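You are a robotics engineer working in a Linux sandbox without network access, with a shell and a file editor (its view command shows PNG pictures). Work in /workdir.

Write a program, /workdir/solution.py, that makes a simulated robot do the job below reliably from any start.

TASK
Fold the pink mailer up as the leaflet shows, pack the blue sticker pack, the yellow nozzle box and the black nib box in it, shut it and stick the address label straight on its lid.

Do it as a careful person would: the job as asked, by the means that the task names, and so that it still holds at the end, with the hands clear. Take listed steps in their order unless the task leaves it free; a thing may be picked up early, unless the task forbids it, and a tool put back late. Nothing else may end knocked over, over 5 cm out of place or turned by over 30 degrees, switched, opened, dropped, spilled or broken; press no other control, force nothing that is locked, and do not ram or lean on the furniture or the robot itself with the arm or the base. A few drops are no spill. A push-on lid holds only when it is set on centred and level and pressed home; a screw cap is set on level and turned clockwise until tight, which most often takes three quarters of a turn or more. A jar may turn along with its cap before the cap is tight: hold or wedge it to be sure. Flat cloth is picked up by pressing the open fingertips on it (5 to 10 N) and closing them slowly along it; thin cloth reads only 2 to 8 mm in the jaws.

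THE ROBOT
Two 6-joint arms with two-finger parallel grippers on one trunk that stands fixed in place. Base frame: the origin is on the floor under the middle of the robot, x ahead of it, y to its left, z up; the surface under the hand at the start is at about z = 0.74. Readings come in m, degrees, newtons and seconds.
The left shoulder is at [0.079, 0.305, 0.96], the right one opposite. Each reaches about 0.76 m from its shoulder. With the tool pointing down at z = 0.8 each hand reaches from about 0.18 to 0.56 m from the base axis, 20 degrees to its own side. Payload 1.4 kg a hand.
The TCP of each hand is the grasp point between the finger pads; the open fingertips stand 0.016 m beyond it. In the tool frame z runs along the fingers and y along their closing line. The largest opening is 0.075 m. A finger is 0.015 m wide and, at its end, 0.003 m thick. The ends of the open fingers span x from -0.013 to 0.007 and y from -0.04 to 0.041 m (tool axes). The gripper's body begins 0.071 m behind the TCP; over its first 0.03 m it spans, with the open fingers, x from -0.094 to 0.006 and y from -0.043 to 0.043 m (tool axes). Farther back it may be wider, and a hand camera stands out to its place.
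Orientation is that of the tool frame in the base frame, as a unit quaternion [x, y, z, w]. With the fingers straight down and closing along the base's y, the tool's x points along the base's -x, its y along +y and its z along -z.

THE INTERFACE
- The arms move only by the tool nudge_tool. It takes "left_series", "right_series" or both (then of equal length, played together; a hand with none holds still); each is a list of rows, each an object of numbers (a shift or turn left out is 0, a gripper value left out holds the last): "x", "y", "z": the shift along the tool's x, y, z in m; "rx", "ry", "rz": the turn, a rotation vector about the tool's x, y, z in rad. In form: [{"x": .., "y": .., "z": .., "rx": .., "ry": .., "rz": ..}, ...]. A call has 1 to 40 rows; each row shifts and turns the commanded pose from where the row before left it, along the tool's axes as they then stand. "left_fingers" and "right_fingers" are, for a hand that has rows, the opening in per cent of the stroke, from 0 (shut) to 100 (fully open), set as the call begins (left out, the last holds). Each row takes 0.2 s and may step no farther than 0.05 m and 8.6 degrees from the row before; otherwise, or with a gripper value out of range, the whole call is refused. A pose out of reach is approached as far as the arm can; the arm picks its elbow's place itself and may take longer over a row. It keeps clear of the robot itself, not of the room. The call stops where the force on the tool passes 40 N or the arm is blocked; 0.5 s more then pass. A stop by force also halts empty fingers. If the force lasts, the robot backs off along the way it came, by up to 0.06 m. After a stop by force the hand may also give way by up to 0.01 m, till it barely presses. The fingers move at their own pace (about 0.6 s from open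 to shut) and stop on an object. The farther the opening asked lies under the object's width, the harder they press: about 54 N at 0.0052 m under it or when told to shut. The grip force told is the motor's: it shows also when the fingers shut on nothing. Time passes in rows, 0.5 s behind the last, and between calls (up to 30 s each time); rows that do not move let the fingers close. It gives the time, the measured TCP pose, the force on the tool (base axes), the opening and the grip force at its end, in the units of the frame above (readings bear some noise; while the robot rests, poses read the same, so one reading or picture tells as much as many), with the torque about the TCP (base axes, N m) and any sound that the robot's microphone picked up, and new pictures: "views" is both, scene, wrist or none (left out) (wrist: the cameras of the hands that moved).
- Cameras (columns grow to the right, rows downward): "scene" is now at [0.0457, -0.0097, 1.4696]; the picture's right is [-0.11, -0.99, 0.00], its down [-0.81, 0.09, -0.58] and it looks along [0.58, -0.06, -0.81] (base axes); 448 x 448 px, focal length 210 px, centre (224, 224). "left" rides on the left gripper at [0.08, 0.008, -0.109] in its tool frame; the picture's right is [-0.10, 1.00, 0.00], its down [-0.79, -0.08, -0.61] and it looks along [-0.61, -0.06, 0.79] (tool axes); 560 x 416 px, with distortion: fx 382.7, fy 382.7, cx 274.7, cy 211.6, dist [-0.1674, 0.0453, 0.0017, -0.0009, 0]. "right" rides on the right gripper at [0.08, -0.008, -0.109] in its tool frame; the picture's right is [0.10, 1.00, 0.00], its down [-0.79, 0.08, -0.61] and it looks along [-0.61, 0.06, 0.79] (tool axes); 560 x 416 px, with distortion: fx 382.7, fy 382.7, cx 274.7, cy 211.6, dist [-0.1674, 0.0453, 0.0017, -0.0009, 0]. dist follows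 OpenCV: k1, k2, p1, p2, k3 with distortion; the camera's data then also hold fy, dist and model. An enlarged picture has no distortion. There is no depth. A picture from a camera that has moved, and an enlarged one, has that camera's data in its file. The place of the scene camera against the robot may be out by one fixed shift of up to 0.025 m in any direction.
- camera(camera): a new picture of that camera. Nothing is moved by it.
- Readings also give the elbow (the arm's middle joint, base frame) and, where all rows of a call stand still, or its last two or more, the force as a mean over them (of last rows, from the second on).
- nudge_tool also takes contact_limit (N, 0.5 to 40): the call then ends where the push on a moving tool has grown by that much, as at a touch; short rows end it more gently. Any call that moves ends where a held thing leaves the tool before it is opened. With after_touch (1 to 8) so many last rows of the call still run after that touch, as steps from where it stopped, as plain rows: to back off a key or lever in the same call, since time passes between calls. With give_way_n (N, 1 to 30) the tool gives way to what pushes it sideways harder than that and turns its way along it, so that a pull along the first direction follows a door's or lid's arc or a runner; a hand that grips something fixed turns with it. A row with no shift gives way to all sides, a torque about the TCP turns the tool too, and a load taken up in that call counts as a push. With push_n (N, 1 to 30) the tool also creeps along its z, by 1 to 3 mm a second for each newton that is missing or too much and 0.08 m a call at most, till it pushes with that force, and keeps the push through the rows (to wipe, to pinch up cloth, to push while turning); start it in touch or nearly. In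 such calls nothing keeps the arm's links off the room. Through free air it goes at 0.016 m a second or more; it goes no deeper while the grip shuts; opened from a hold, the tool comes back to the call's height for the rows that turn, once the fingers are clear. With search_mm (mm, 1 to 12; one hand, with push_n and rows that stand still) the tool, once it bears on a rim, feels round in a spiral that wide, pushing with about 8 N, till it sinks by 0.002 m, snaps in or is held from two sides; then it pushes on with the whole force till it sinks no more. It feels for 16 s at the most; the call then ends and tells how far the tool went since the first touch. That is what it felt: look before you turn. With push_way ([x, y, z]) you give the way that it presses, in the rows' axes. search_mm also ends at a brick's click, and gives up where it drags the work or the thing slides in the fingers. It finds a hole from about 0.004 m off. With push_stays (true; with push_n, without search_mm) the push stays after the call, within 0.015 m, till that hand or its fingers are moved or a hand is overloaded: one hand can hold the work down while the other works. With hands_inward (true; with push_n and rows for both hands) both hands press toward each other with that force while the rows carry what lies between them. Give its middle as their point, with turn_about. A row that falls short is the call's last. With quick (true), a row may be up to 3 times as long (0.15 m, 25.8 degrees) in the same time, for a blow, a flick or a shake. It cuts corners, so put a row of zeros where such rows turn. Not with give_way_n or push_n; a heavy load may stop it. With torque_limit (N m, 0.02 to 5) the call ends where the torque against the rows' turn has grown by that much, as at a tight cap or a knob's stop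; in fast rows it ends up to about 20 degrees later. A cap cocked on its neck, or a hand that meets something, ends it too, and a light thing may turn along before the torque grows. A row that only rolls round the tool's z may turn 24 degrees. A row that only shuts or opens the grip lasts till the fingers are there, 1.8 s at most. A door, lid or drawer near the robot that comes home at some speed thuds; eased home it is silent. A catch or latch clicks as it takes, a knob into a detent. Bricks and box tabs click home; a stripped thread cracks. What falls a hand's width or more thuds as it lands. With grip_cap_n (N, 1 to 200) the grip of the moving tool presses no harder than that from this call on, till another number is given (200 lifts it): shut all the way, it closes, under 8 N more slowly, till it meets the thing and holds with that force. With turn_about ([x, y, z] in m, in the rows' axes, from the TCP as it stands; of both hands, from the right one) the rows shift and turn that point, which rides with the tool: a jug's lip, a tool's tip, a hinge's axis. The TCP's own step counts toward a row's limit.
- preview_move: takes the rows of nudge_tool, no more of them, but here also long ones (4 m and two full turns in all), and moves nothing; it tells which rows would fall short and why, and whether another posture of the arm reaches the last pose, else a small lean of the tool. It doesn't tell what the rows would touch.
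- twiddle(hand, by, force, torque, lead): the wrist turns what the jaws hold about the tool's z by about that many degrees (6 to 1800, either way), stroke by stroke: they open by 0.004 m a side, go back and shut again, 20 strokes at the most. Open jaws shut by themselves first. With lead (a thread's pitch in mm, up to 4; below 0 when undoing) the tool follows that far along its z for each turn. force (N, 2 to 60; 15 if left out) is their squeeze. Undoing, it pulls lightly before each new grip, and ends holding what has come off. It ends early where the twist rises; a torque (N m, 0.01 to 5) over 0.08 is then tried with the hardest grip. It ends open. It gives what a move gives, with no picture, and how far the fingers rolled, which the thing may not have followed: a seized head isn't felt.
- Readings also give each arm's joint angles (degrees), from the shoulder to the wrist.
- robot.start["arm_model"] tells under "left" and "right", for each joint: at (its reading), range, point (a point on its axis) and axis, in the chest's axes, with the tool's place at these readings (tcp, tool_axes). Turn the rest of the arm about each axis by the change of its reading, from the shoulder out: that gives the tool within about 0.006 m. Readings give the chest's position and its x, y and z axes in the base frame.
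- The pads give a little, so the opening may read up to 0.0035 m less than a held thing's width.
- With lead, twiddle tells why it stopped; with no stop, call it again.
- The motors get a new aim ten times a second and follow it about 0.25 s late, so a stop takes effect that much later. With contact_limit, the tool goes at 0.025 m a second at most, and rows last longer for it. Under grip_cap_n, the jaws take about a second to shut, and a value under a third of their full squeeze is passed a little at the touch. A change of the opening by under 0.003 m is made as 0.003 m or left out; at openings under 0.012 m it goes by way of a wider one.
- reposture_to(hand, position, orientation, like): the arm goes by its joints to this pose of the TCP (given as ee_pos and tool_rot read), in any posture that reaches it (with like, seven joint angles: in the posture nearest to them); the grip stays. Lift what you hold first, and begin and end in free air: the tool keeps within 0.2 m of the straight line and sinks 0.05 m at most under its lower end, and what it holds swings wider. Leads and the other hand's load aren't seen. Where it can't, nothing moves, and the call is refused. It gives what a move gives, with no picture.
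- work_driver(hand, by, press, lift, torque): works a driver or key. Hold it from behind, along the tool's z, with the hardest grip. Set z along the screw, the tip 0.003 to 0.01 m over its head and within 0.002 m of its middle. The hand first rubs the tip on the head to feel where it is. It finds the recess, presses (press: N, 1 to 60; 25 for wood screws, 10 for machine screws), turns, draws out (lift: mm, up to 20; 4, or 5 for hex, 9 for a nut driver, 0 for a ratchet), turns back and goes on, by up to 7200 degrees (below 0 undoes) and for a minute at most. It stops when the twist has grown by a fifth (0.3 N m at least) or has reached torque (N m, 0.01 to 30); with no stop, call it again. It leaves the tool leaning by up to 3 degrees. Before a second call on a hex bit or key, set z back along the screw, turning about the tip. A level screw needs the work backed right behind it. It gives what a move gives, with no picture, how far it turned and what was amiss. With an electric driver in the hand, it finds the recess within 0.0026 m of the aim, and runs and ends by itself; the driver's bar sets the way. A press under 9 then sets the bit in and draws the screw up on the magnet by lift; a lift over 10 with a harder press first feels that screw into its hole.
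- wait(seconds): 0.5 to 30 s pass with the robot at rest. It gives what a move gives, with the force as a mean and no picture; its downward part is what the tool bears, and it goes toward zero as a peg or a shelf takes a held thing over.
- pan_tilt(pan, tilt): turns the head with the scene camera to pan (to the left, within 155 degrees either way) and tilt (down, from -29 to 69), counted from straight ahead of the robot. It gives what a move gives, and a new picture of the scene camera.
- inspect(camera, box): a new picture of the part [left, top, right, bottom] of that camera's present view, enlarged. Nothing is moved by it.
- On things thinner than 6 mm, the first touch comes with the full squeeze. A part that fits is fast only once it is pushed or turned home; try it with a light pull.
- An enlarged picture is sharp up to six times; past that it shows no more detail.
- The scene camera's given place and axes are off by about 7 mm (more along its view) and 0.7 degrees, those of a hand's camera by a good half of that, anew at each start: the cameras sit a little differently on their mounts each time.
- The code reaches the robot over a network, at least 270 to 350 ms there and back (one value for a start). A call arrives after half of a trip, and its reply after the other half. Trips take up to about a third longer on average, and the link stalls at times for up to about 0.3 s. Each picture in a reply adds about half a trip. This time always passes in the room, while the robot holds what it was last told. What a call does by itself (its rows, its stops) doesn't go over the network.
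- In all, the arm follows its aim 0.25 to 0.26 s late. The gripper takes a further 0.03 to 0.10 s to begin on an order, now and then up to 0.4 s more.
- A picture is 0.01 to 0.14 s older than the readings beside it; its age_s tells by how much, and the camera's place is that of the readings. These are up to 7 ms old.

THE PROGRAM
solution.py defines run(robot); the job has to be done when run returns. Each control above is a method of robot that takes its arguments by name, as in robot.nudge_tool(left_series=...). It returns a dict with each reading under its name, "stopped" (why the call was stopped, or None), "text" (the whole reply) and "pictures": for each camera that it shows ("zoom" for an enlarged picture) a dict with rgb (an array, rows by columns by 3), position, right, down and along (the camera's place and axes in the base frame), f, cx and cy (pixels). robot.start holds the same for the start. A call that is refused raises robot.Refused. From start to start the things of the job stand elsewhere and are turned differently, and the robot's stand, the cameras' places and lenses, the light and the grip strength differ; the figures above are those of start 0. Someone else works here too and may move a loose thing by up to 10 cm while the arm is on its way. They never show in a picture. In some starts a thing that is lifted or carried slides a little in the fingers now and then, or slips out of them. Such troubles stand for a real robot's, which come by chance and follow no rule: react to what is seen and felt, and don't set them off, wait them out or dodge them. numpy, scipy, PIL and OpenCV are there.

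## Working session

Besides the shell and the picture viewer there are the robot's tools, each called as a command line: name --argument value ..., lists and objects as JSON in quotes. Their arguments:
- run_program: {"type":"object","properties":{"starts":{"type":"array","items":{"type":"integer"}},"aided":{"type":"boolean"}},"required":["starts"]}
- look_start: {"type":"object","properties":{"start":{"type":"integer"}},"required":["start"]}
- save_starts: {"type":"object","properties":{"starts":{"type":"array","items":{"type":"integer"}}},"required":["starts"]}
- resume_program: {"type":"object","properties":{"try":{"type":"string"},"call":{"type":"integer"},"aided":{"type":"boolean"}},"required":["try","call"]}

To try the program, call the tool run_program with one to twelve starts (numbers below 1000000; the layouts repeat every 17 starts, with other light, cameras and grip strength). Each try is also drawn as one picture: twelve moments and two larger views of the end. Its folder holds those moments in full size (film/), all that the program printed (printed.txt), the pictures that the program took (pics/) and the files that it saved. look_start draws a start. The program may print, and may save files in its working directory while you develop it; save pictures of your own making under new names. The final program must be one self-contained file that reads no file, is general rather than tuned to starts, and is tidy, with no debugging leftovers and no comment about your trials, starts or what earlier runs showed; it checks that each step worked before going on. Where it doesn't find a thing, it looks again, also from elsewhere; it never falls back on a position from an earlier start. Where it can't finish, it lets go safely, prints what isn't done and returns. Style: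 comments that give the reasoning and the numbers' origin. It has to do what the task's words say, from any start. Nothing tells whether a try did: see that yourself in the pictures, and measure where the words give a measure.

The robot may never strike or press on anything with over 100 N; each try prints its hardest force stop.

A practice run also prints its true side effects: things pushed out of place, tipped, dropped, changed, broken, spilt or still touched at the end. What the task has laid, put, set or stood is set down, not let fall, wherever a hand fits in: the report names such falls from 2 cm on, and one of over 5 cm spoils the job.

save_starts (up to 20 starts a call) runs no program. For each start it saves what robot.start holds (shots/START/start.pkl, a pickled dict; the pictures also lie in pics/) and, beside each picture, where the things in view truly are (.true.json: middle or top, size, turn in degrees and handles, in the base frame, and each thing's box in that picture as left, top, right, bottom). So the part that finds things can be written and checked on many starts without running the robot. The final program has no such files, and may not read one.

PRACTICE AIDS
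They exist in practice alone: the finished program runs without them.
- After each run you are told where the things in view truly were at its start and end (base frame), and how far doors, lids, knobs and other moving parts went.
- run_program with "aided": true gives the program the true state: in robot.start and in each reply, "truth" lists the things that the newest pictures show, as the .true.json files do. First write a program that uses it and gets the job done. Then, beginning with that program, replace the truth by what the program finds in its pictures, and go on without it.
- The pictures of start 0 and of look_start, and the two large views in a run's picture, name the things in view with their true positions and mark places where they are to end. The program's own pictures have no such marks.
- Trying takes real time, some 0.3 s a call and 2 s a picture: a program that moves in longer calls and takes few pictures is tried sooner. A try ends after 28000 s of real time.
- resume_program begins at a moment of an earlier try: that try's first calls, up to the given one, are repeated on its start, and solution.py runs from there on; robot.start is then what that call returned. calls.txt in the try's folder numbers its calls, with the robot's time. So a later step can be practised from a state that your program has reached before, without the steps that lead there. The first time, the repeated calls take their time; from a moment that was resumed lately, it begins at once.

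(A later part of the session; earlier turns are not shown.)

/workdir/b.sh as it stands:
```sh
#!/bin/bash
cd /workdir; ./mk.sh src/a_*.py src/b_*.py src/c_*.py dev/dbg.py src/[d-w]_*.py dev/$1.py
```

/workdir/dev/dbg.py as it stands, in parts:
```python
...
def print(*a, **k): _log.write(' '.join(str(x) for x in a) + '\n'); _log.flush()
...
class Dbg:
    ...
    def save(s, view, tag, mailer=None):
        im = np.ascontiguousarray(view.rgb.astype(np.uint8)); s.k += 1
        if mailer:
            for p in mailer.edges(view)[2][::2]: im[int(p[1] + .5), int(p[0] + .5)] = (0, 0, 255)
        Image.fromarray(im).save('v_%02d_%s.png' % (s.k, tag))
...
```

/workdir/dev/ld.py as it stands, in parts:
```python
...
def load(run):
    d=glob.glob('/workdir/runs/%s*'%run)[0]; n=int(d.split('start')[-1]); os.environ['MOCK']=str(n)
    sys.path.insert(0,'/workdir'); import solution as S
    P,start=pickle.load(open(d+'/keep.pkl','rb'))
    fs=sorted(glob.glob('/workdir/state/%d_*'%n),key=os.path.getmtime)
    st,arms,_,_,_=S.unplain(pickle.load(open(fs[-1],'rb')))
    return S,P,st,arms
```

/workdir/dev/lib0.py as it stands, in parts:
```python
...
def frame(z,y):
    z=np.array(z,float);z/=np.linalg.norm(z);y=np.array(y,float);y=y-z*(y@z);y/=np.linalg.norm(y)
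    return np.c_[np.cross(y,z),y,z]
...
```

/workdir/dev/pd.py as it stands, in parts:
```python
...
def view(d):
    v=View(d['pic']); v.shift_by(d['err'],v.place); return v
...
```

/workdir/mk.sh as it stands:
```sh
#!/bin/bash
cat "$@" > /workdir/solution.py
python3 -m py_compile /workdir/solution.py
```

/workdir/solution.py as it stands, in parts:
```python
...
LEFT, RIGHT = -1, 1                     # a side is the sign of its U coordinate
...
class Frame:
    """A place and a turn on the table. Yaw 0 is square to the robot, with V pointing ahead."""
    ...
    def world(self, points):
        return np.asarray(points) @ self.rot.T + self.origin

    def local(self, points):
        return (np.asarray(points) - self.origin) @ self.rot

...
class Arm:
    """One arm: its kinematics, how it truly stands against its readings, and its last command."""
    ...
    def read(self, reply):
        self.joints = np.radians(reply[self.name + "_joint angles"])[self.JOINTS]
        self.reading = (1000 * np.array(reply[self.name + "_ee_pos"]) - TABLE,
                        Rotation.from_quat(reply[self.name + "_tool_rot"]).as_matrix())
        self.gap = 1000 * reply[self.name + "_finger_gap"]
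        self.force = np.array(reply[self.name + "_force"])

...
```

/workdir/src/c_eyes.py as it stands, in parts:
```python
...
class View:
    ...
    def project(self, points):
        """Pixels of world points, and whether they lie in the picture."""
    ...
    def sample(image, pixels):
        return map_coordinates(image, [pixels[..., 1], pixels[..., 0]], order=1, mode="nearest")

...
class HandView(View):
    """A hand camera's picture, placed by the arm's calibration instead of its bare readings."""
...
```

run_program --starts '[18,60,27,19]' --aided true

```text
start 18: the program ran to its end; ended at 99 s after 57 calls; force stops 0; side effects: none; picture: runs/065_start18/film.png
truly, at the start (base frame, m): pink mailer middle [0.328, 0.081, 0.741], turned -114.0 degrees; blue sticker pack middle [0.301, -0.329, 0.756], turned -112.0 degrees; pink mailer inside top [0.331, 0.08, 0.743], turned -114.0 degrees; yellow nozzle box middle [0.38, -0.361, 0.756], turned -112.0 degrees; black nib box middle [0.222, -0.297, 0.756], turned -112.0 degrees; address label middle [0.408, 0.443, 0.815], turned -78.0 degrees; pink mailer front wall middle [0.237, 0.122, 0.741], turned to 0.0 degrees (shut 90.0, open 0.0); pink mailer back wall middle [0.419, 0.041, 0.741], turned to -0.0 degrees (shut 90.0, open 0.0); pink mailer right back ear middle [0.365, -0.076, 0.741], turned to 0.0 degrees (shut 90.0, open 0.0); pink mailer right inner wall middle [0.24, -0.116, 0.741], turned to 0.0 degrees (shut 90.0, open 0.0); order goods board middle [0.301, -0.329, 0.744], turned -112.0 degrees; pink mailer left outer wall middle [0.384, 0.208, 0.741], turned to 0.0 degrees (shut 90.0, open 0.0); pink mailer right outer wall middle [0.271, -0.046, 0.741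], turned to 0.0 degrees (shut 90.0, open 0.0); pink mailer right wall top middle [0.255, -0.081, 0.741], turned to 0.0 degrees (shut 90.0, open 0.0); pink mailer right lid wing middle [0.46, -0.108, 0.741], turned to 0.0 degrees (shut 90.0, open 0.0); pink mailer left front ear middle [0.29, 0.239, 0.741], turned to -0.0 degrees (shut 90.0, open 0.0)
truly, at the end (base frame, m): pink mailer middle [0.32, 0.083, 0.741], turned -115.0 degrees; blue sticker pack middle [0.301, -0.329, 0.756], turned -112.0 degrees; pink mailer inside top [0.323, 0.081, 0.743], turned -115.0 degrees; yellow nozzle box middle [0.38, -0.361, 0.756], turned -112.0 degrees; black nib box middle [0.222, -0.297, 0.756], turned -112.0 degrees; address label middle [0.401, -0.016, 0.743], turned -92.0 degrees; pink mailer right back ear middle [0.353, -0.076, 0.742], turned to 0.4 degrees (shut 90.0, open 0.0); pink mailer back wall middle [0.41, 0.04, 0.741], turned to -0.0 degrees (shut 90.0, open 0.0); pink mailer right outer wall middle [0.26, -0.043, 0.742], turned to 0.0 degrees (shut 90.0, open 0.0); pink mailer right lid wing middle [0.448, -0.11, 0.742], turned to 0.3 degrees (shut 90.0, open 0.0); pink mailer lid middle [0.498, -0.002, 0.742], turned to 0.0 degrees (shut 90.0, open 0.0); pink mailer right wall top middle [0.243, -0.078, 0.742], turned to 0.0 degrees (shut 90.0, open 0.0); pink mailer right inner wall middle [0.227, -0.113, 0.742], turned to 0.0 degrees (shut 90.0, open 0.0); pink mailer left back ear middle [0.464, 0.157, 0.742], turned to 0.1 degrees (shut 90.0, open 0.0); pink mailer right front ear middle [0.176, 0.008, 0.742], turned to 0.3 degrees (shut 90.0, open 0.0); pink mailer front wall middle [0.23, 0.125, 0.742], turned to 0.0 degrees (shut 90.0, open 0.0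)
truly, parts that move: pink mailer front wall turns from 90 (shut) to 0 (open) degrees: 0 at the start, 0 to 0 on the way, 0 at the end; pink mailer back wall turns from 90 (shut) to 0 (open) degrees: -0 at the start, -0 to -0 on the way, -0 at the end; pink mailer right back ear turns from 90 (shut) to 0 (open) degrees: 0 at the start, 0 to 0.4 on the way, 0.4 at the end; pink mailer right inner wall turns from 90 (shut) to 0 (open) degrees: 0 at the start, 0 to 0 on the way, 0 at the end; pink mailer left outer wall turns from 90 (shut) to 0 (open) degrees: 0 at the start, 0 to 0 on the way, 0 at the end; pink mailer right outer wall turns from 90 (shut) to 0 (open) degrees: 0 at the start, 0 to 0.2 on the way, 0 at the end; pink mailer right wall top turns from 90 (shut) to 0 (open) degrees: 0 at the start, 0 to 0 on the way, 0 at the end; pink mailer right lid wing turns from 90 (shut) to 0 (open) degrees: 0 at the start, 0 to 0.3 on the way, 0.3 at the end

start 60: the program ran to its end; ended at 99 s after 54 calls; force stops 0; side effects: none; picture: runs/065_start60/film.png
truly, at the start (base frame, m): pink mailer middle [0.432, -0.023, 0.741], turned -64.0 degrees; blue sticker pack middle [0.521, -0.464, 0.756], turned -101.0 degrees; pink mailer inside top [0.435, -0.022, 0.743], turned -64.0 degrees; yellow nozzle box middle [0.605, -0.48, 0.756], turned -101.0 degrees; black nib box middle [0.438, -0.447, 0.756], turned -101.0 degrees; address label middle [0.372, 0.33, 0.815], turned -106.0 degrees; label feeder middle [0.409, 0.319, 0.777], turned -106.0 degrees; pink mailer left inner wall middle [0.339, 0.172, 0.741], turned to 0.0 degrees (shut 90.0, open 0.0); pink mailer left wall top middle [0.355, 0.137, 0.741], turned to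 0.0 degrees (shut 90.0, open 0.0); pink mailer left outer wall middle [0.372, 0.102, 0.741], turned to 0.0 degrees (shut 90.0, open 0.0); pink mailer left back ear middle [0.465, 0.135, 0.741], turned to 0.0 degrees (shut 90.0, open 0.0); order goods board middle [0.521, -0.464, 0.744], turned -101.0 degrees; pink mailer left front ear middle [0.288, 0.05, 0.741], turned to -0.0 degrees (shut 90.0, open 0.0); pink mailer left lid wing middle [0.559, 0.169, 0.741], turned to 0.0 degrees (shut 90.0, open 0.0)
truly, at the end (base frame, m): pink mailer middle [0.423, -0.024, 0.741], turned -65.0 degrees; blue sticker pack middle [0.521, -0.464, 0.756], turned -101.0 degrees; pink mailer inside top [0.426, -0.023, 0.743], turned -65.0 degrees; yellow nozzle box middle [0.605, -0.48, 0.756], turned -101.0 degrees; black nib box middle [0.438, -0.447, 0.756], turned -101.0 degrees; address label middle [0.42, -0.025, 0.743], turned -91.0 degrees; pink mailer front wall middle [0.333, -0.066, 0.742], turned to 0.1 degrees (shut 90.0, open 0.0); pink mailer left outer wall middle [0.364, 0.102, 0.742], turned to 0.0 degrees (shut 90.0, open 0.0); pink mailer left front ear middle [0.279, 0.051, 0.742], turned to 0.0 degrees (shut 90.0, open 0.0); pink mailer back wall middle [0.513, 0.018, 0.741], turned to -0.0 degrees (shut 90.0, open 0.0); pink mailer right outer wall middle [0.482, -0.15, 0.742], turned to 0.0 degrees (shut 90.0, open 0.0); pink mailer right front ear middle [0.389, -0.183, 0.742], turned to 0.1 degrees (shut 90.0, open 0.0); pink mailer left wall top middle [0.347, 0.137, 0.742], turned to 0.0 degrees (shut 90.0, open 0.0); pink mailer left back ear middle [0.457, 0.134, 0.742], turned to 0.0 degrees (shut 90.0, open 0.0); pink mailer right back ear middle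 [0.566, -0.099, 0.742], turned to 0.0 degrees (shut 90.0, open 0.0); pink mailer right wall top middle [0.498, -0.185, 0.742], turned to 0.0 degrees (shut 90.0, open 0.0)
truly, parts that move: pink mailer left inner wall turns from 90 (shut) to 0 (open) degrees: 0 at the start, 0 to 0 on the way, 0 at the end; pink mailer left wall top turns from 90 (shut) to 0 (open) degrees: 0 at the start, 0 to 0 on the way, 0 at the end; pink mailer left outer wall turns from 90 (shut) to 0 (open) degrees: 0 at the start, 0 to 0 on the way, 0 at the end; pink mailer left back ear turns from 90 (shut) to 0 (open) degrees: 0 at the start, 0 to 0 on the way, 0 at the end; pink mailer left front ear turns from 90 (shut) to 0 (open) degrees: -0 at the start, -0 to -0 on the way, 0 at the end; pink mailer left lid wing turns from 90 (shut) to 0 (open) degrees: 0 at the start, 0 to 0 on the way, 0 at the end; pink mailer right front ear turns from 90 (shut) to 0 (open) degrees: -0 at the start, -0 to 0.1 on the way, 0.1 at the end; pink mailer right outer wall turns from 90 (shut) to 0 (open) degrees: 0 at the start, 0 to 0 on the way, 0 at the end

start 27: the program ran to its end; ended at 66 s after 39 calls; force stops 0; side effects: none; picture: runs/065_start27/film.png
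truly, at the start (base frame, m): pink mailer middle [0.387, 0.051, 0.741], turned -78.0 degrees; blue sticker pack middle [0.405, -0.391, 0.756], turned 125.0 degrees; pink mailer inside top [0.391, 0.052, 0.743], turned -78.0 degrees; yellow nozzle box middle [0.336, -0.441, 0.756], turned 125.0 degrees; black nib box middle [0.474, -0.342, 0.756], turned 125.0 degrees; address label middle [0.456, 0.353, 0.815], turned -124.0 degrees; pink mailer left inner wall middle [0.343, 0.263, 0.741], turned to 0.0 degrees (shut 90.0, open 0.0); label feeder middle [0.487, 0.332, 0.777], turned -124.0 degrees; pink mailer left wall top middle [0.351, 0.225, 0.741], turned to 0.0 degrees (shut 90.0, open 0.0); pink mailer left outer wall middle [0.358, 0.187, 0.741], turned to 0.0 degrees (shut 90.0, open 0.0); order goods board middle [0.405, -0.391, 0.744], turned 125.0 degrees; pink mailer left front ear middle [0.264, 0.157, 0.741], turned to -0.0 degrees (shut 90.0, open 0.0); pink mailer left back ear middle [0.457, 0.197, 0.741], turned to 0.0 degrees (shut 90.0, open 0.0); pink mailer left lid wing middle [0.556, 0.208, 0.741], turned to 0.0 degrees (shut 90.0, open 0.0); pink mailer front wall middle [0.29, 0.031, 0.741], turned to 0.0 degrees (shut 90.0, open 0.0); pink mailer back wall middle [0.484, 0.071, 0.741], turned to -0.0 degrees (shut 90.0, open 0.0)
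truly, at the end (base frame, m): pink mailer middle [0.387, 0.051, 0.741], turned -78.0 degrees; blue sticker pack middle [0.405, -0.391, 0.756], turned 125.0 degrees; pink mailer inside top [0.391, 0.052, 0.743], turned -78.0 degrees; yellow nozzle box middle [0.336, -0.441, 0.756], turned 125.0 degrees; black nib box middle [0.474, -0.342, 0.756], turned 125.0 degrees; address label middle [0.48, 0.341, 0.815], turned -116.0 degrees; label feeder middle [0.487, 0.332, 0.777], turned -124.0 degrees; pink mailer left inner wall middle [0.343, 0.263, 0.741], turned to 0.0 degrees (shut 90.0, open 0.0); pink mailer left wall top middle [0.351, 0.225, 0.741], turned to 0.0 degrees (shut 90.0, open 0.0); pink mailer left back ear middle [0.457, 0.197, 0.741], turned to 0.0 degrees (shut 90.0, open 0.0); pink mailer left outer wall middle [0.358, 0.187, 0.741], turned to 0.0 degrees (shut 90.0, open 0.0); pink mailer left lid wing middle [0.556, 0.208, 0.741], turned to 0.0 degrees (shut 90.0, open 0.0); order goods board middle [0.405, -0.391, 0.744], turned 125.0 degrees; pink mailer left front ear middle [0.264, 0.157, 0.741], turned to -0.0 degrees (shut 90.0, open 0.0); pink mailer back wall middle [0.484, 0.071, 0.741], turned to -0.0 degrees (shut 90.0, open 0.0); pink mailer lid middle [0.58, 0.091, 0.741], turned to -0.0 degrees (shut 90.0, open 0.0)
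truly, parts that move: pink mailer left inner wall turns from 90 (shut) to 0 (open) degrees: 0 at the start, 0 to 0 on the way, 0 at the end; pink mailer left wall top turns from 90 (shut) to 0 (open) degrees: 0 at the start, 0 to 0 on the way, 0 at the end; pink mailer left outer wall turns from 90 (shut) to 0 (open) degrees: 0 at the start, 0 to 0 on the way, 0 at the end; pink mailer left front ear turns from 90 (shut) to 0 (open) degrees: -0 at the start, -0 to -0 on the way, -0 at the end; pink mailer left back ear turns from 90 (shut) to 0 (open) degrees: 0 at the start, 0 to 0 on the way, 0 at the end; pink mailer left lid wing turns from 90 (shut) to 0 (open) degrees: 0 at the start, 0 to 0 on the way, 0 at the end; pink mailer front wall turns from 90 (shut) to 0 (open) degrees: 0 at the start, 0 to 0 on the way, 0 at the end; pink mailer back wall turns from 90 (shut) to 0 (open) degrees: -0 at the start, -0 to -0 on the way, -0 at the end

start 19: the program ran to its end; ended at 58 s after 24 calls; force stops 0; side effects: none; picture: runs/065_start19/film.png
truly, at the start (base frame, m): pink mailer middle [0.381, -0.048, 0.741], turned -55.0 degrees; blue sticker pack middle [0.437, -0.473, 0.756], turned 1.0 degrees; pink mailer inside top [0.384, -0.046, 0.743], turned -55.0 degrees; yellow nozzle box middle [0.436, -0.388, 0.756], turned 1.0 degrees; black nib box middle [0.438, -0.558, 0.756], turned 1.0 degrees; address label middle [0.311, 0.296, 0.815], turned -73.0 degrees; label feeder middle [0.348, 0.307, 0.777], turned -73.0 degrees; pink mailer left inner wall middle [0.257, 0.128, 0.741], turned to 0.0 degrees (shut 90.0, open 0.0); pink mailer left lid wing middle [0.475, 0.162, 0.741], turned to 0.0 degrees (shut 90.0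, open 0.0); pink mailer left back ear middle [0.387, 0.113, 0.741], turned to 0.0 degrees (shut 90.0, open 0.0); order goods board middle [0.437, -0.473, 0.744], turned 1.0 degrees; pink mailer left wall top middle [0.279, 0.097, 0.741], turned to 0.0 degrees (shut 90.0, open 0.0); pink mailer left outer wall middle [0.301, 0.065, 0.741], turned to 0.0 degrees (shut 90.0, open 0.0); pink mailer left front ear middle [0.227, 0.0, 0.741], turned to -0.0 degrees (shut 90.0, open 0.0); pink mailer lid middle [0.543, 0.065, 0.741], turned to -0.0 degrees (shut 90.0, open 0.0); pink mailer back wall middle [0.462, 0.009, 0.741], turned to -0.0 degrees (shut 90.0, open 0.0)
truly, at the end (base frame, m): pink mailer middle [0.381, -0.048, 0.741], turned -55.0 degrees; blue sticker pack middle [0.437, -0.473, 0.756], turned 1.0 degrees; pink mailer inside top [0.384, -0.046, 0.743], turned -55.0 degrees; yellow nozzle box middle [0.436, -0.388, 0.756], turned 1.0 degrees; black nib box middle [0.438, -0.558, 0.756], turned 1.0 degrees; address label middle [0.311, 0.296, 0.815], turned -73.0 degrees; order goods board middle [0.437, -0.473, 0.744], turned 1.0 degrees; label feeder middle [0.348, 0.307, 0.777], turned -73.0 degrees; pink mailer right front ear middle [0.375, -0.21, 0.741], turned to -0.0 degrees (shut 90.0, open 0.0)
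truly, parts that move: pink mailer left inner wall turns from 90 (shut) to 0 (open) degrees: 0 at the start, 0 to 0 on the way, 0 at the end; pink mailer left lid wing turns from 90 (shut) to 0 (open) degrees: 0 at the start, 0 to 0 on the way, 0 at the end; pink mailer left back ear turns from 90 (shut) to 0 (open) degrees: 0 at the start, 0 to 0 on the way, 0 at the end; pink mailer left wall top turns from 90 (shut) to 0 (open) degrees: 0 at the start, 0 to 0 on the way, 0 at the end; pink mailer left outer wall turns from 90 (shut) to 0 (open) degrees: 0 at the start, 0 to 0 on the way, 0 at the end; pink mailer left front ear turns from 90 (shut) to 0 (open) degrees: -0 at the start, -0 to -0 on the way, -0 at the end; pink mailer lid turns from 90 (shut) to 0 (open) degrees: -0 at the start, -0 to -0 on the way, -0 at the end; pink mailer back wall turns from 90 (shut) to 0 (open) degrees: -0 at the start, -0 to -0 on the way, -0 at the end
```

```bash
cd /workdir; for r in runs/065*; do echo "### $r"; tail -n +10 $r/log.txt | cut -c1-150; done
```

```text
### runs/065_start18
grasp yellow nozzle box 1 [-0.3 -0.9 -0.4]
grasp black nib box 3 None
    [27] addr [403. 443.] 13 s0.65 err [-0.6  0.8] -0.2
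lean (35, 0)
    [29] addr [403. 443.] 13 s0.65 err [-0.6  0.8] -0.2
    [30] addr [402. 445.] 13 s0.60 err [1.6 1.3] -0.2
   soft [ -0.7 -22.6  84.4] -18.606309059056585 89.1241302768721 0.3 [-1.2 -1.7  2.1] 47.5
   hard [ -0.7 -22.6  84.5] 0.3 [-0.5 -0.5  1.7] 47.8
[40]peeled l(-443,-17,173.2)F(0,-0,-1)g0  |-81,-81 y-23 t0
    address label [-445.8   -3.4  150. ] 12.8 60
    [41] addr [422. 432.] 14 s0.02 
skew 0
[46]laid l(19,-19,17.8)F(-2,-1,6)g0  |-80,-83 y-23 t0
    address label [15.1  9.  16. ] -0.2 1
[51]open l(19,-15,12.3)F(4,5,1)g42  |-83,-90 y-24 t0
    address label [16.3 -7.   3. ] -1.2 0
[56]stuck l(18,-35,92.4)F(-4,-3,-1)g30  |-83,-89 y-24 t0
    address label [15.3 -7.   3. ] -1.2 0
### runs/065_start19
    [24] addr [ 723. -652.] -46 s0.30 err [-363.6 -967.2] 62.9
FAILED the address label is not to be seen
### runs/065_start27
grasp yellow nozzle box 1 [-0.5  0.7 -0.4]
grasp black nib box 1 [-0.5  0.7 -0.4]
    [25] addr [464. 355.] -33 s0.53 err [-1.2  0.2] -0.9
lean (35, 16)
    [27] addr [464. 355.] -33 s0.53 err [-1.2  0.2] -0.9
    [28] addr [461. 356.] -34 s0.64 err [-2.1  3.2] 0.1
   soft [  0.7 -20.4  86.1] -21.882917236212553 86.8298245314679 0.0 [ 2.9 -0.8  0.5] 0.0
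   hard [  0.7 -20.4  86.1] 0.0 [ 2.5 -0.4 -1.3] 0.0
[38]peeled l(-360,44,174.9)F(-1,1,-1)g0  |-54,-14 y12 t0
    address label [-344.    78.8   75. ] -25.9 0
    [39] addr [481. 346.] -25 s0.53 err [-1.5  7.9] -0.9
skew None
### runs/065_start60
grasp yellow nozzle box 0 None
grasp black nib box 1 [-0.2 -0.9 -0.4]
    [24] addr [355. 336.] -15 s0.51 err [-2.1  1.2] -0.8
lean (35, 0)
    [26] addr [355. 336.] -14 s0.51 err [-2.1  1.3] -1.8
    [27] addr [352. 338.] -15 s0.54 err [-0.9  4.7] -0.8
   soft [ -0.2 -22.8  85.5] -25.15952541336852 84.53551878606372 0.5 [ 1.8 -1.   1.3] 2.2
   hard [ -0.2 -22.8  85.5] 0.5 [ 1.2 -1.7  1.3] 2.2
[37]peeled l(-340,-66,174.4)F(-1,1,-2)g0  |15,8 y26 t0
    address label [-336.7  -49.2  151. ] -15.8 58
    [38] addr [372. 358.] -24 s0.02 
skew 0
[43]laid l(18,-19,17.8)F(-0,-1,6)g1  |15,7 y25 t0
    address label [17.1  9.7 15. ] -0.8 0
[48]open l(20,-12,11.7)F(4,5,2)g41  |16,-2 y25 t0
    address label [17.2 -4.3  3. ] -0.8 0
[53]stuck l(18,-35,92.0)F(1,2,-2)g30  |16,-1 y25 t0
    address label [17.2 -4.3  3. ] -0.8 0
```

```bash
cd /workdir && python3 - <<'E'
import pickle,numpy as np
from PIL import Image
for run in ('065_start27','065_start60','065_start18'):
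  print(run)
  for c in pickle.load(open('runs/%s/calls.pkl'%run,'rb')):
    r=c['r']; t=[t for t in r.get('truth',[]) if t['name']=='address label']
    if c['name']=='nudge_tool' and c['n']>26 and c['n']<40 and t: print(c['n'],t[0]['centre'],t[0]['size'],t[0]['yaw'],t[0]['tilt'],t[0]['foot_top_z'],r['left_finger_gap'],r['left_gripper_force'],r['left_ee_pos'],r['left_force'])
P,start=pickle.load(open('runs/065_start19/keep.pkl','rb'))
print([(p['n'],p['key']) for p in P][-8:])
ims=[np.array(Image.fromarray(p['pic']['rgb']).resize((420,360))) for p in P if p['n'] in (19,20)]
P,start=pickle.load(open('runs/065_start27/keep.pkl','rb'))
ims+=[np.array(Image.fromarray(p['pic']['rgb']).resize((420,360))) for p in P if p['n'] in (28,)]
Image.fromarray(np.hstack(ims).astype(np.uint8)).save('/tmp/a.png')
E
tail -n 12 runs/065_start19/log.txt | cut -c1-120
```

```text
065_start27
28 [0.456, 0.353, 0.815] [0.06, 0.09, 0.0] -124.0 0 [0.814, 0.816] 0.04 0.0 [0.4293, 0.374, 0.898] [-0.3, 0.4, 0.4]
29 [0.456, 0.353, 0.815] [0.06, 0.09, 0.0] -124.0 0 [0.814, 0.816] 0.04 0.0 [0.4137, 0.3846, 0.8613] [-0.8, -0.3, 2.5]
30 [0.456, 0.353, 0.815] [0.06, 0.09, 0.0] -124.0 0 [0.813, 0.816] 0.04 0.4 [0.4288, 0.3719, 0.8219] [-9.4, 0.4, 12.5]
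31 [0.465, 0.348, 0.83] [0.06, 0.09, 0.0] -124.0 69 [0.815, 0.844] 0.04 0.0 [0.4459, 0.3625, 0.8471] [0.1, 0.0, -2.6]
32 [0.48, 0.341, 0.815] [0.06, 0.09, 0.0] -116.0 0 [0.815, 0.816] 0.028 0.0 [0.4417, 0.3633, 0.8442] [-0.2, -0.5, -0.2]
33 [0.48, 0.341, 0.815] [0.06, 0.09, 0.0] -116.0 0 [0.815, 0.816] 0.012 0.0 [0.4362, 0.3658, 0.8399] [0.1, -1.0, 0.5]
34 [0.48, 0.341, 0.815] [0.06, 0.09, 0.0] -116.0 0 [0.815, 0.816] 0.0 0.0 [0.4307, 0.3673, 0.8357] [2.9, -0.8, 0.5]
35 [0.48, 0.341, 0.815] [0.06, 0.09, 0.0] -116.0 0 [0.815, 0.816] 0.0 0.1 [0.4307, 0.3674, 0.8357] [2.5, 0.3, -1.4]
36 [0.48, 0.341, 0.815] [0.06, 0.09, 0.0] -116.0 0 [0.815, 0.816] 0.0 0.0 [0.4307, 0.3674, 0.8357] [2.5, -0.4, -1.3]
37 [0.48, 0.341, 0.815] [0.06, 0.09, 0.0] -116.0 0 [0.815, 0.816] 0.0 0.1 [0.4381, 0.3626, 0.8693] [-3.7, -1.6, 0.1]
38 [0.48, 0.341, 0.815] [0.06, 0.09, 0.0] -116.0 0 [0.815, 0.816] 0.0 0.1 [0.4416, 0.3605, 0.9245] [0.6, 0.6, -1.3]
065_start60
27 [0.372, 0.33, 0.815] [0.06, 0.09, 0.0] -106.0 0 [0.814, 0.816] 0.04 0.1 [0.3347, 0.3443, 0.9143] [0.0, -1.2, 0.8]
28 [0.372, 0.33, 0.815] [0.06, 0.09, 0.0] -106.0 0 [0.814, 0.816] 0.04 0.1 [0.3168, 0.352, 0.8795] [-1.0, -0.7, 1.6]
29 [0.372, 0.33, 0.815] [0.06, 0.09, 0.0] -106.0 0 [0.814, 0.816] 0.04 0.0 [0.3407, 0.3441, 0.8395] [-2.2, 1.0, 1.2]
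30 [0.377, 0.328, 0.827] [0.06, 0.09, 0.0] -106.0 0 [0.815, 0.839] 0.04 0.1 [0.3523, 0.3401, 0.8629] [-0.1, 1.0, -1.6]
31 [0.377, 0.328, 0.827] [0.06, 0.09, 0.0] -106.0 0 [0.815, 0.838] 0.0279 0.1 [0.346, 0.3414, 0.8586] [0.5, 0.0, -1.0]
32 [0.377, 0.328, 0.827] [0.06, 0.09, 0.0] -106.0 0 [0.815, 0.839] 0.012 0.0 [0.3399, 0.3432, 0.8547] [0.5, -0.6, -2.3]
33 [0.378, 0.328, 0.828] [0.06, 0.09, 0.0] -106.0 0 [0.815, 0.84] 0.0005 2.2 [0.3371, 0.3454, 0.8526] [1.8, -1.0, 1.3]
34 [0.378, 0.328, 0.828] [0.06, 0.09, 0.0] -106.0 0 [0.815, 0.84] 0.0005 2.4 [0.3371, 0.3454, 0.8526] [1.7, -0.3, 0.6]
35 [0.378, 0.328, 0.828] [0.06, 0.09, 0.0] -106.0 0 [0.815, 0.84] 0.0005 2.2 [0.3371, 0.3454, 0.8526] [1.2, -1.7, 1.3]
36 [0.381, 0.329, 0.844] [0.06, 0.09, 0.0] -106.0 40 [0.815, 0.874] 0.0005 2.2 [0.3456, 0.3431, 0.8862] [0.3, 0.7, -1.2]
37 [0.376, 0.329, 0.891] [0.06, 0.09, 0.0] -106.0 58 [0.853, 0.929] 0.0005 2.0 [0.3505, 0.3407, 0.9416] [0.6, 1.2, -1.6]
39 [0.376, 0.329, 0.891] [0.06, 0.09, 0.0] -106.0 58 [0.853, 0.929] 0.0005 2.3 [0.3505, 0.3407, 0.9417] [1.0, 1.4, -2.0]
065_start18
30 [0.408, 0.443, 0.815] [0.06, 0.09, 0.0] -78.0 0 [0.814, 0.816] 0.04 0.1 [0.3706, 0.4375, 0.9059] [0.4, 0.5, 1.2]
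31 [0.408, 0.443, 0.815] [0.06, 0.09, 0.0] -78.0 0 [0.814, 0.816] 0.04 0.0 [0.3534, 0.4364, 0.8705] [0.4, -0.4, 1.8]
32 [0.408, 0.443, 0.815] [0.06, 0.09, 0.0] -78.0 0 [0.814, 0.816] 0.04 0.0 [0.3785, 0.4413, 0.8306] [-2.0, -1.0, 1.0]
33 [0.419, 0.446, 0.83] [0.06, 0.09, 0.0] -78.0 0 [0.815, 0.845] 0.04 0.0 [0.3956, 0.4444, 0.8577] [-2.3, -1.5, 0.2]
34 [0.419, 0.446, 0.83] [0.06, 0.09, 0.0] -78.0 0 [0.815, 0.845] 0.027 0.0 [0.3902, 0.4433, 0.8535] [2.8, 0.5, -1.7]
35 [0.418, 0.446, 0.83] [0.06, 0.09, 0.0] -78.0 0 [0.815, 0.844] 0.014 0.1 [0.3842, 0.4422, 0.8487] [1.7, -0.3, -1.1]
36 [0.413, 0.445, 0.828] [0.06, 0.09, 0.0] -78.0 0 [0.815, 0.841] 0.0003 47.5 [0.3763, 0.4402, 0.8434] [-1.2, -1.7, 2.1]
37 [0.413, 0.445, 0.828] [0.06, 0.09, 0.0] -78.0 0 [0.815, 0.841] 0.0003 48.0 [0.3763, 0.4402, 0.8435] [-0.5, -0.6, 1.2]
38 [0.413, 0.445, 0.828] [0.06, 0.09, 0.0] -78.0 0 [0.815, 0.841] 0.0003 47.8 [0.3763, 0.4402, 0.8435] [-0.5, -0.5, 1.7]
39 [0.416, 0.445, 0.845] [0.06, 0.09, 0.0] -78.0 40 [0.815, 0.874] 0.0003 47.7 [0.3836, 0.4413, 0.8775] [-1.7, -0.6, -0.3]
[(15, 'zoom'), (16, 'zoom'), (17, 'zoom'), (18, 'zoom'), (19, 'zoom'), (20, 'zoom'), (21, 'right'), (23, 'left')]
cal [1.  0.4 1.4 2.6 1.2 1.6 2.  0.7 4.3 2.6 1.4 0.5] 
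  [ 0.7 -0.2  0.2 -0.8  2.6  0.6] [-1.8 -3.   2.8] [-8.2 -1.2  4.7] 
  [-0.1  0.2  0.   1.   0.7 -1.9] [ 2.   3.7 -0.3] [-4.3 -1.7  4.4]
gauge [1.2 0.8 0. ] -0.1 scene [  0.7 -17.4   1.6] [ 0.7  0.2 -0. ]
    [14] blue [ 436. -470.] 0 s0.98 err [2.8 2.2] 0.9
    [16] yell [ 436. -386.] 1 s0.93 err [1.8 1.3] -0.1
    [18] blac [ 436. -552.] 1 s0.87 err [4.9 3. ] -0.1
    [20] addr [ 269. -668.] -21 s0.04 
    [22] addr [ 684. -182.] 68 s0.35 err [-524.4  305.1] -51.1
    [24] addr [ 723. -652.] -46 s0.30 err [-363.6 -967.2] 62.9
FAILED the address label is not to be seen
```

View /tmp/a.png

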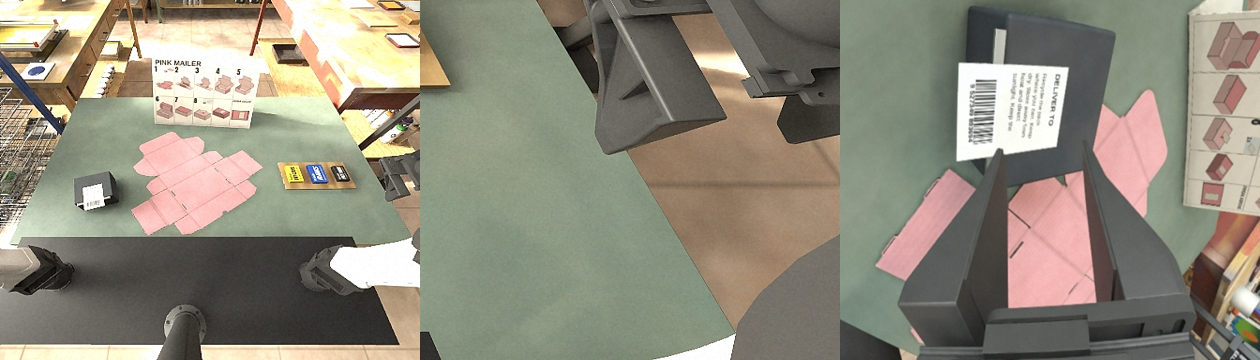

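```bash
cd /workdir && sed -n 1,75p src/c_eyes.py; grep -n "class HandView" -A62 src/c_eyes.py
```

```text
# Pinkness is about 0.2 on the card, 0 on anything grey and -0.09 on the green table.
PINK, GREEN = 0.08, -0.03


class View:
    """A picture and the camera that took it. `rot` holds the picture's right, down and along."""

    def __init__(self, picture):
        self.lens = [picture["f"], picture.get("fy", picture["f"])], [picture["cx"] - 0.5, picture["cy"] - 0.5]
        self.dist = picture.get("dist", np.zeros(5))
        self.place = 1000 * np.array(picture["position"]) - TABLE
        self.rot = spin(unspin(np.column_stack([picture[key] for key in ("right", "down", "along")])))
        self.rgb = cv2.GaussianBlur(picture["rgb"].astype(np.float32), (0, 0), 0.8)
        self.light = self.rgb.sum(2) + 30
        # The cameras squeeze highlights, which bleaches sunlit card; the logarithm undoes that.
        self.hue = -np.log(1 - self.rgb.transpose(2, 0, 1) / 262)
        self.hue /= self.hue.sum(0) + 0.2
        red, green, blue = self.hue
        self.pink = red + blue - 2 * green
        self.pink[(self.rgb[..., 0] > 248) & (red > 0.95 * green)] = 2 * PINK

    def shift_by(self, motion, pivot):
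        """Correct the camera's place by a shift and a rotation vector about `pivot`."""
        rot = spin(motion[3:])
        self.place, self.rot = pivot + rot @ (self.place - pivot) + motion[:3], rot @ self.rot

    def project(self, points):
        """Pixels of world points, and whether they lie in the picture."""
        seen = (points - self.place) @ self.rot
        depth = np.maximum(seen[..., 2], 1.0)
        x, y = seen[..., 0] / depth, seen[..., 1] / depth
        k1, k2, p1, p2 = self.dist[:4]
        square = np.minimum(x * x + y * y, 2.0)
        radial = 1 + k1 * square + k2 * square * square
        pixels = np.stack([x * radial + 2 * p1 * x * y + p2 * (square + 2 * x * x),
                           y * radial + 2 * p2 * x * y + p1 * (square + 2 * y * y)], -1) * self.lens[0] + self.lens[1]
        return pixels, (depth > 20) & (pixels > 4).all(-1) & (pixels < np.array(self.light.shape[::-1]) - 5).all(-1)

    @staticmethod
    def sample(image, pixels):
        return map_coordinates(image, [pixels[..., 1], pixels[..., 0]], order=1, mode="nearest")

    def plan(self, image, height, corner, size, scale):
        """`image` drawn on the level plane at `height`; rows run along x, columns along y, from `corner`."""
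        x, y = np.meshgrid(*(c + np.arange(0, s, scale) for c, s in zip(corner, size)), indexing="ij")
        pixels, seen = self.project(np.stack([x, y, np.full(x.shape, height)], -1))
        pixels = np.where(seen[..., None], pixels, -9).astype(np.float32)
        return cv2.remap(image, pixels, None, cv2.INTER_LINEAR)


def edge_table(step=5.0):
    """Points along each panel's outline: panel, place, outward normal and the crease it lies on."""
    table = []
    for key, (_, _, _, outline) in PANELS.items():
        creases = {k: p[1:3] for k, p in PANELS.items() if p[0] and key in (k, p[0])}
        for a, b in zip(outline, np.roll(outline, -1, 0)):
            length = np.linalg.norm(b - a)
            on = [k for k, (point, axis) in creases.items()
                  if max(np.linalg.norm(cross(p - point, axis)) for p in (a, b)) < 2]
            for t in np.arange(step / 2, length - 2, step):
                point = a + (b - a) * t / length
                if not (key == "front" and abs(point[0]) < 13):     # the thumb notch
                    table.append((key, point, cross((b - a) / length, Z), on[0] if on else None))
    return table


EDGES = edge_table()


def lineage(key):
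    """The creases between the floor and a panel."""
    return [key] + lineage(PANELS[key][0]) if PANELS[key][0] else []

266:class HandView(View):
267-    """A hand camera's picture, placed by the arm's calibration instead of its bare readings."""
268-
269-    def __init__(self, picture, arm):
270-        super().__init__(picture)
271-        self.arm, self.joints, self.reading, self.gap = arm, arm.joints, arm.reading, arm.gap
272-        self.on_tool = (self.place - arm.reading[0]) @ arm.reading[1], arm.reading[1].T @ self.rot
273-        self.seat()
274-
275-    def seat(self):
276-        self.tool = place, rot = self.arm.true_pose(self.joints, self.reading)
277-        self.place = place + rot @ (self.on_tool[0] + self.arm.mount[:3]) + self.arm.longer * Z
278-        self.rot = rot @ spin(self.arm.mount[3:]) @ self.on_tool[1]
279-
280-    def tips(self):
281-        """The pixels at which the front corners of the two fingertips should be."""
282-        corners = [TIP + vec(6, side * (self.gap / 2 + 1.5), 0) for side in NAME]
283-        return self.project(corners @ self.tool[1].T + self.tool[0])[0]
284-
285-
286-def seen_tips(views):
287-    """The apexes of the dark fingers in a hand's pictures; they stay put while the background changes."""
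288-    light = np.percentile([view.light for view in views], 75, axis=0).astype(np.float32)
289-    found = []
290-    for left, top in (views[0].tips() - [26, 24]).astype(int):
291-        window = cv2.resize(light[top:top + 64, left:left + 52], None, fx=4, fy=4, interpolation=cv2.INTER_CUBIC)
292-        dark = window < (np.percentile(window, 8) + np.median(window[:40])) / 2
293-        _, labels, stats, _ = cv2.connectedComponentsWithStats(dark.astype(np.uint8))
294-        label = 1 + stats[1:, 4].argmax()
295-        row = stats[label, 1]
296-        columns = np.nonzero(labels[min(row + 10, 255)] == label)[0]
297-        # 2.5 px under its apex a finger is 9 px wide; any other shape is something else.
298-        good = 28 <= len(columns) <= 44
299-        found.append((left + columns.mean() / 4 - 0.4, top + row / 4 - 0.5) if good else (np.nan, np.nan))
300-    return np.array(found)
301-
302-
303-def calibrate(arms, views, box):
304-    """Fit the arms' errors and the blank's frame to pictures of the flat blank and of the fingertips.
305-
306-    Returns the frame and by how many mm each picture disagrees with the fitted model.
307-    """
308-    # The spreads of joint offsets, shoulder place and camera mount, and of the blank's first estimate.
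309-    prior = np.r_[np.tile(np.r_[np.radians([1.5] * 3 + [3] * 3), [6.0] * 3, [3.0] * 3, [0.008] * 3], 2), 20, 20, 3]
310-    tips = {arm: seen_tips([view for view in views if view.arm is arm]) for arm in arms}
311-    firsts = {view.arm: view for view in views}
312-
313-    def apply(values):
314-        for arm, own in zip(arms, values[:30].reshape(2, 15)):
315-            arm.offsets, arm.shift, arm.mount = own[:6], own[6:9], own[9:]
316-        for view in views:
317-            view.seat()
318-        return Frame(*(box.origin[:2] + values[-3:-1]), box.yaw + values[-1])
319-
320-    def errors(values):
321-        frame = apply(values)
322-        return [np.r_[frame.world(place) - view.place, unspin(frame.rot @ rot @ view.rot.T)]
323-                for view, place, rot, _ in measured]
324-
325-    def residuals(values):
326-        poses = [whiten @ error for error, (*_, whiten) in zip(errors(values), measured)]
327-        fingers = [2 * np.nan_to_num(firsts[arm].tips() - tips[arm]).ravel() for arm in arms]
328-        return np.concatenate([*poses, *fingers, values / prior])
```

```bash
cd /workdir && cat > dev/lab.py <<'E'
import pickle,sys,os,glob,re,numpy as np
os.environ['MOCK']='0'; sys.path.insert(0,'/workdir'); import solution as S
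from solution import *
from scipy.optimize import minimize
def arm_of(d,start,side):
    L=[l for l in open(d+'/log.txt')][1+(side>0)]
    v=[np.array(x.split(),float) for x in re.findall(r'\[([^\]]*)\]',L)]
    a=Arm(start,side); a.offsets=np.radians(v[0]); a.shift=v[1]; a.mount[:3]=v[2]; return a
def fit(view,frame):
    t=np.linspace(-.9,.9,19)
    pts=np.array([(s*30,45*k,0) for s in (-1,1) for k in t]+[(30*k,s*45,0) for s in (-1,1) for k in t]); nrm=np.array([(s,0,0) for s in (-1,1) for k in t]+[(0,s,0) for s in (-1,1) for k in t])
    img=np.log(view.light); best=None
    ray=(frame.origin+75*Z-view.place); ray/=ray[2]
    def cost(p,w):
        f=Frame(*(frame.origin+p[2]*ray)[:2]+p[:2],frame.yaw+p[3])
        a,b=(view.sample(img,view.project(f.world(pts+k*w*nrm+(75+p[2])*Z))[0]) for k in (-1,1))
        return -np.clip(a-b,0,0.7).mean()
    for z0 in (-10,0,10):
        p=np.array([0,0,z0,0.])
        for w in (2,0.5): r=minimize(cost,p,args=(w,),method='Nelder-Mead',options=dict(initial_simplex=p+np.vstack([np.zeros(4),np.diag([w,w,3*w,w])]),xatol=.05,fatol=1e-4)); p=r.x
        if best is None or r.fun<best.fun: best=r
    p=best.x; return Frame(*(frame.origin+p[2]*ray)[:2]+p[:2],frame.yaw+p[3]),p[2],best.fun
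for run,n,x,y,yaw in (('065_start27',28,461,356,-34),('065_start60',27,352,338,-15),('065_start18',30,402,445,13),('064_start7',23,414,279,8),('063_start60',289,352,336,-15)):
    d='runs/'+run; P,start=pickle.load(open(d+'/keep.pkl','rb')); p=[p for p in P if p['n']==n][0]
    a=arm_of(d,start,LEFT); a.read(p['r']); v=HandView(p['pic'],a)
    f,dz,c=fit(v,Frame(x,y,yaw)); print(run,f.origin[:2],round(f.yaw,1),'dz %.1f'%dz,'c %.2f'%c,'delta',Frame(x,y,yaw).local(f.origin)[:2])
E
./b.sh x5; python3 dev/lab.py; head -4 runs/065_start27/log.txt; sed -n 328,346p src/c_eyes.py
```

```text
065_start27 [461.1 356.7] -33.9 dz 2.6 c -0.52 delta [-0.6 -0.3]
065_start60 [352.1 337.6] -14.9 dz 1.6 c -0.54 delta [0.3 0.2]
065_start18 [401. 444.] 12.4 dz 4.0 c -0.51 delta [ 0.8 -1.2]
064_start7 [412.  278.3] 7.5 dz 1.2 c -0.51 delta [ 0.4 -2. ]
063_start60 [353.  336.4] -15.3 dz 2.6 c -0.54 delta [-0.6  0.9]
cal [1.  1.9 4.3 1.9 1.6 1.1 1.5 1.2 2.7 2.  1.8 0.8] 
  [-1.1 -0.4  0.1 -0.4 -0.9 -1.2] [ 3.1 -2.  -0. ] [-1.6  2.2  1.9] 
  [ 0.6 -0.5  0.2 -2.5  1.7 -1.8] [-1.8  2.1 -1.1] [-8.5  0.3  3.4]
gauge [9.2 2.8 0. ] 0.1 scene [-12.3  -5.4  -7.3] [ 0.5 -0.  -0.1]
        return np.concatenate([*poses, *fingers, values / prior])

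    values = np.zeros(len(prior))
    for first_round in (True, False, False):
        blank, measured = Mailer(apply(values), {}), []
        for view in views:
            start = match_outline(blank, [view], 55, 8) if first_round else blank
            slack, reach = ((15, 0.06), (14, 10, 6, 3, 2, 2)) if first_round else ((5, 0.02), (6, 4, 2, 2))
            _, information, share = fit_mailer(start, [view], slack, reach=reach, backed_too=False)
            if sum(found for found, _ in share.values()) >= 40:
                # Edges are found to 0.3 mm, and the arm's model holds to about 0.7 mm and 0.15 degrees.
                spread = 0.1 * np.linalg.inv(information)[3:, 3:] + np.diag([0.7] * 3 + [0.0025] * 3) ** 2
                measured.append((view, start.box.local(view.place), start.box.rot.T @ view.rot,
                                 np.linalg.inv(np.linalg.cholesky(spread))))
        values = least_squares(residuals, values, x_scale=prior, loss="soft_l1" if first_round else "cauchy",
                               f_scale=3.0, max_nfev=12).x
    return apply(values), [(view, np.linalg.norm(error[:3])) for error, (view, *_) in zip(errors(values), measured)]
```

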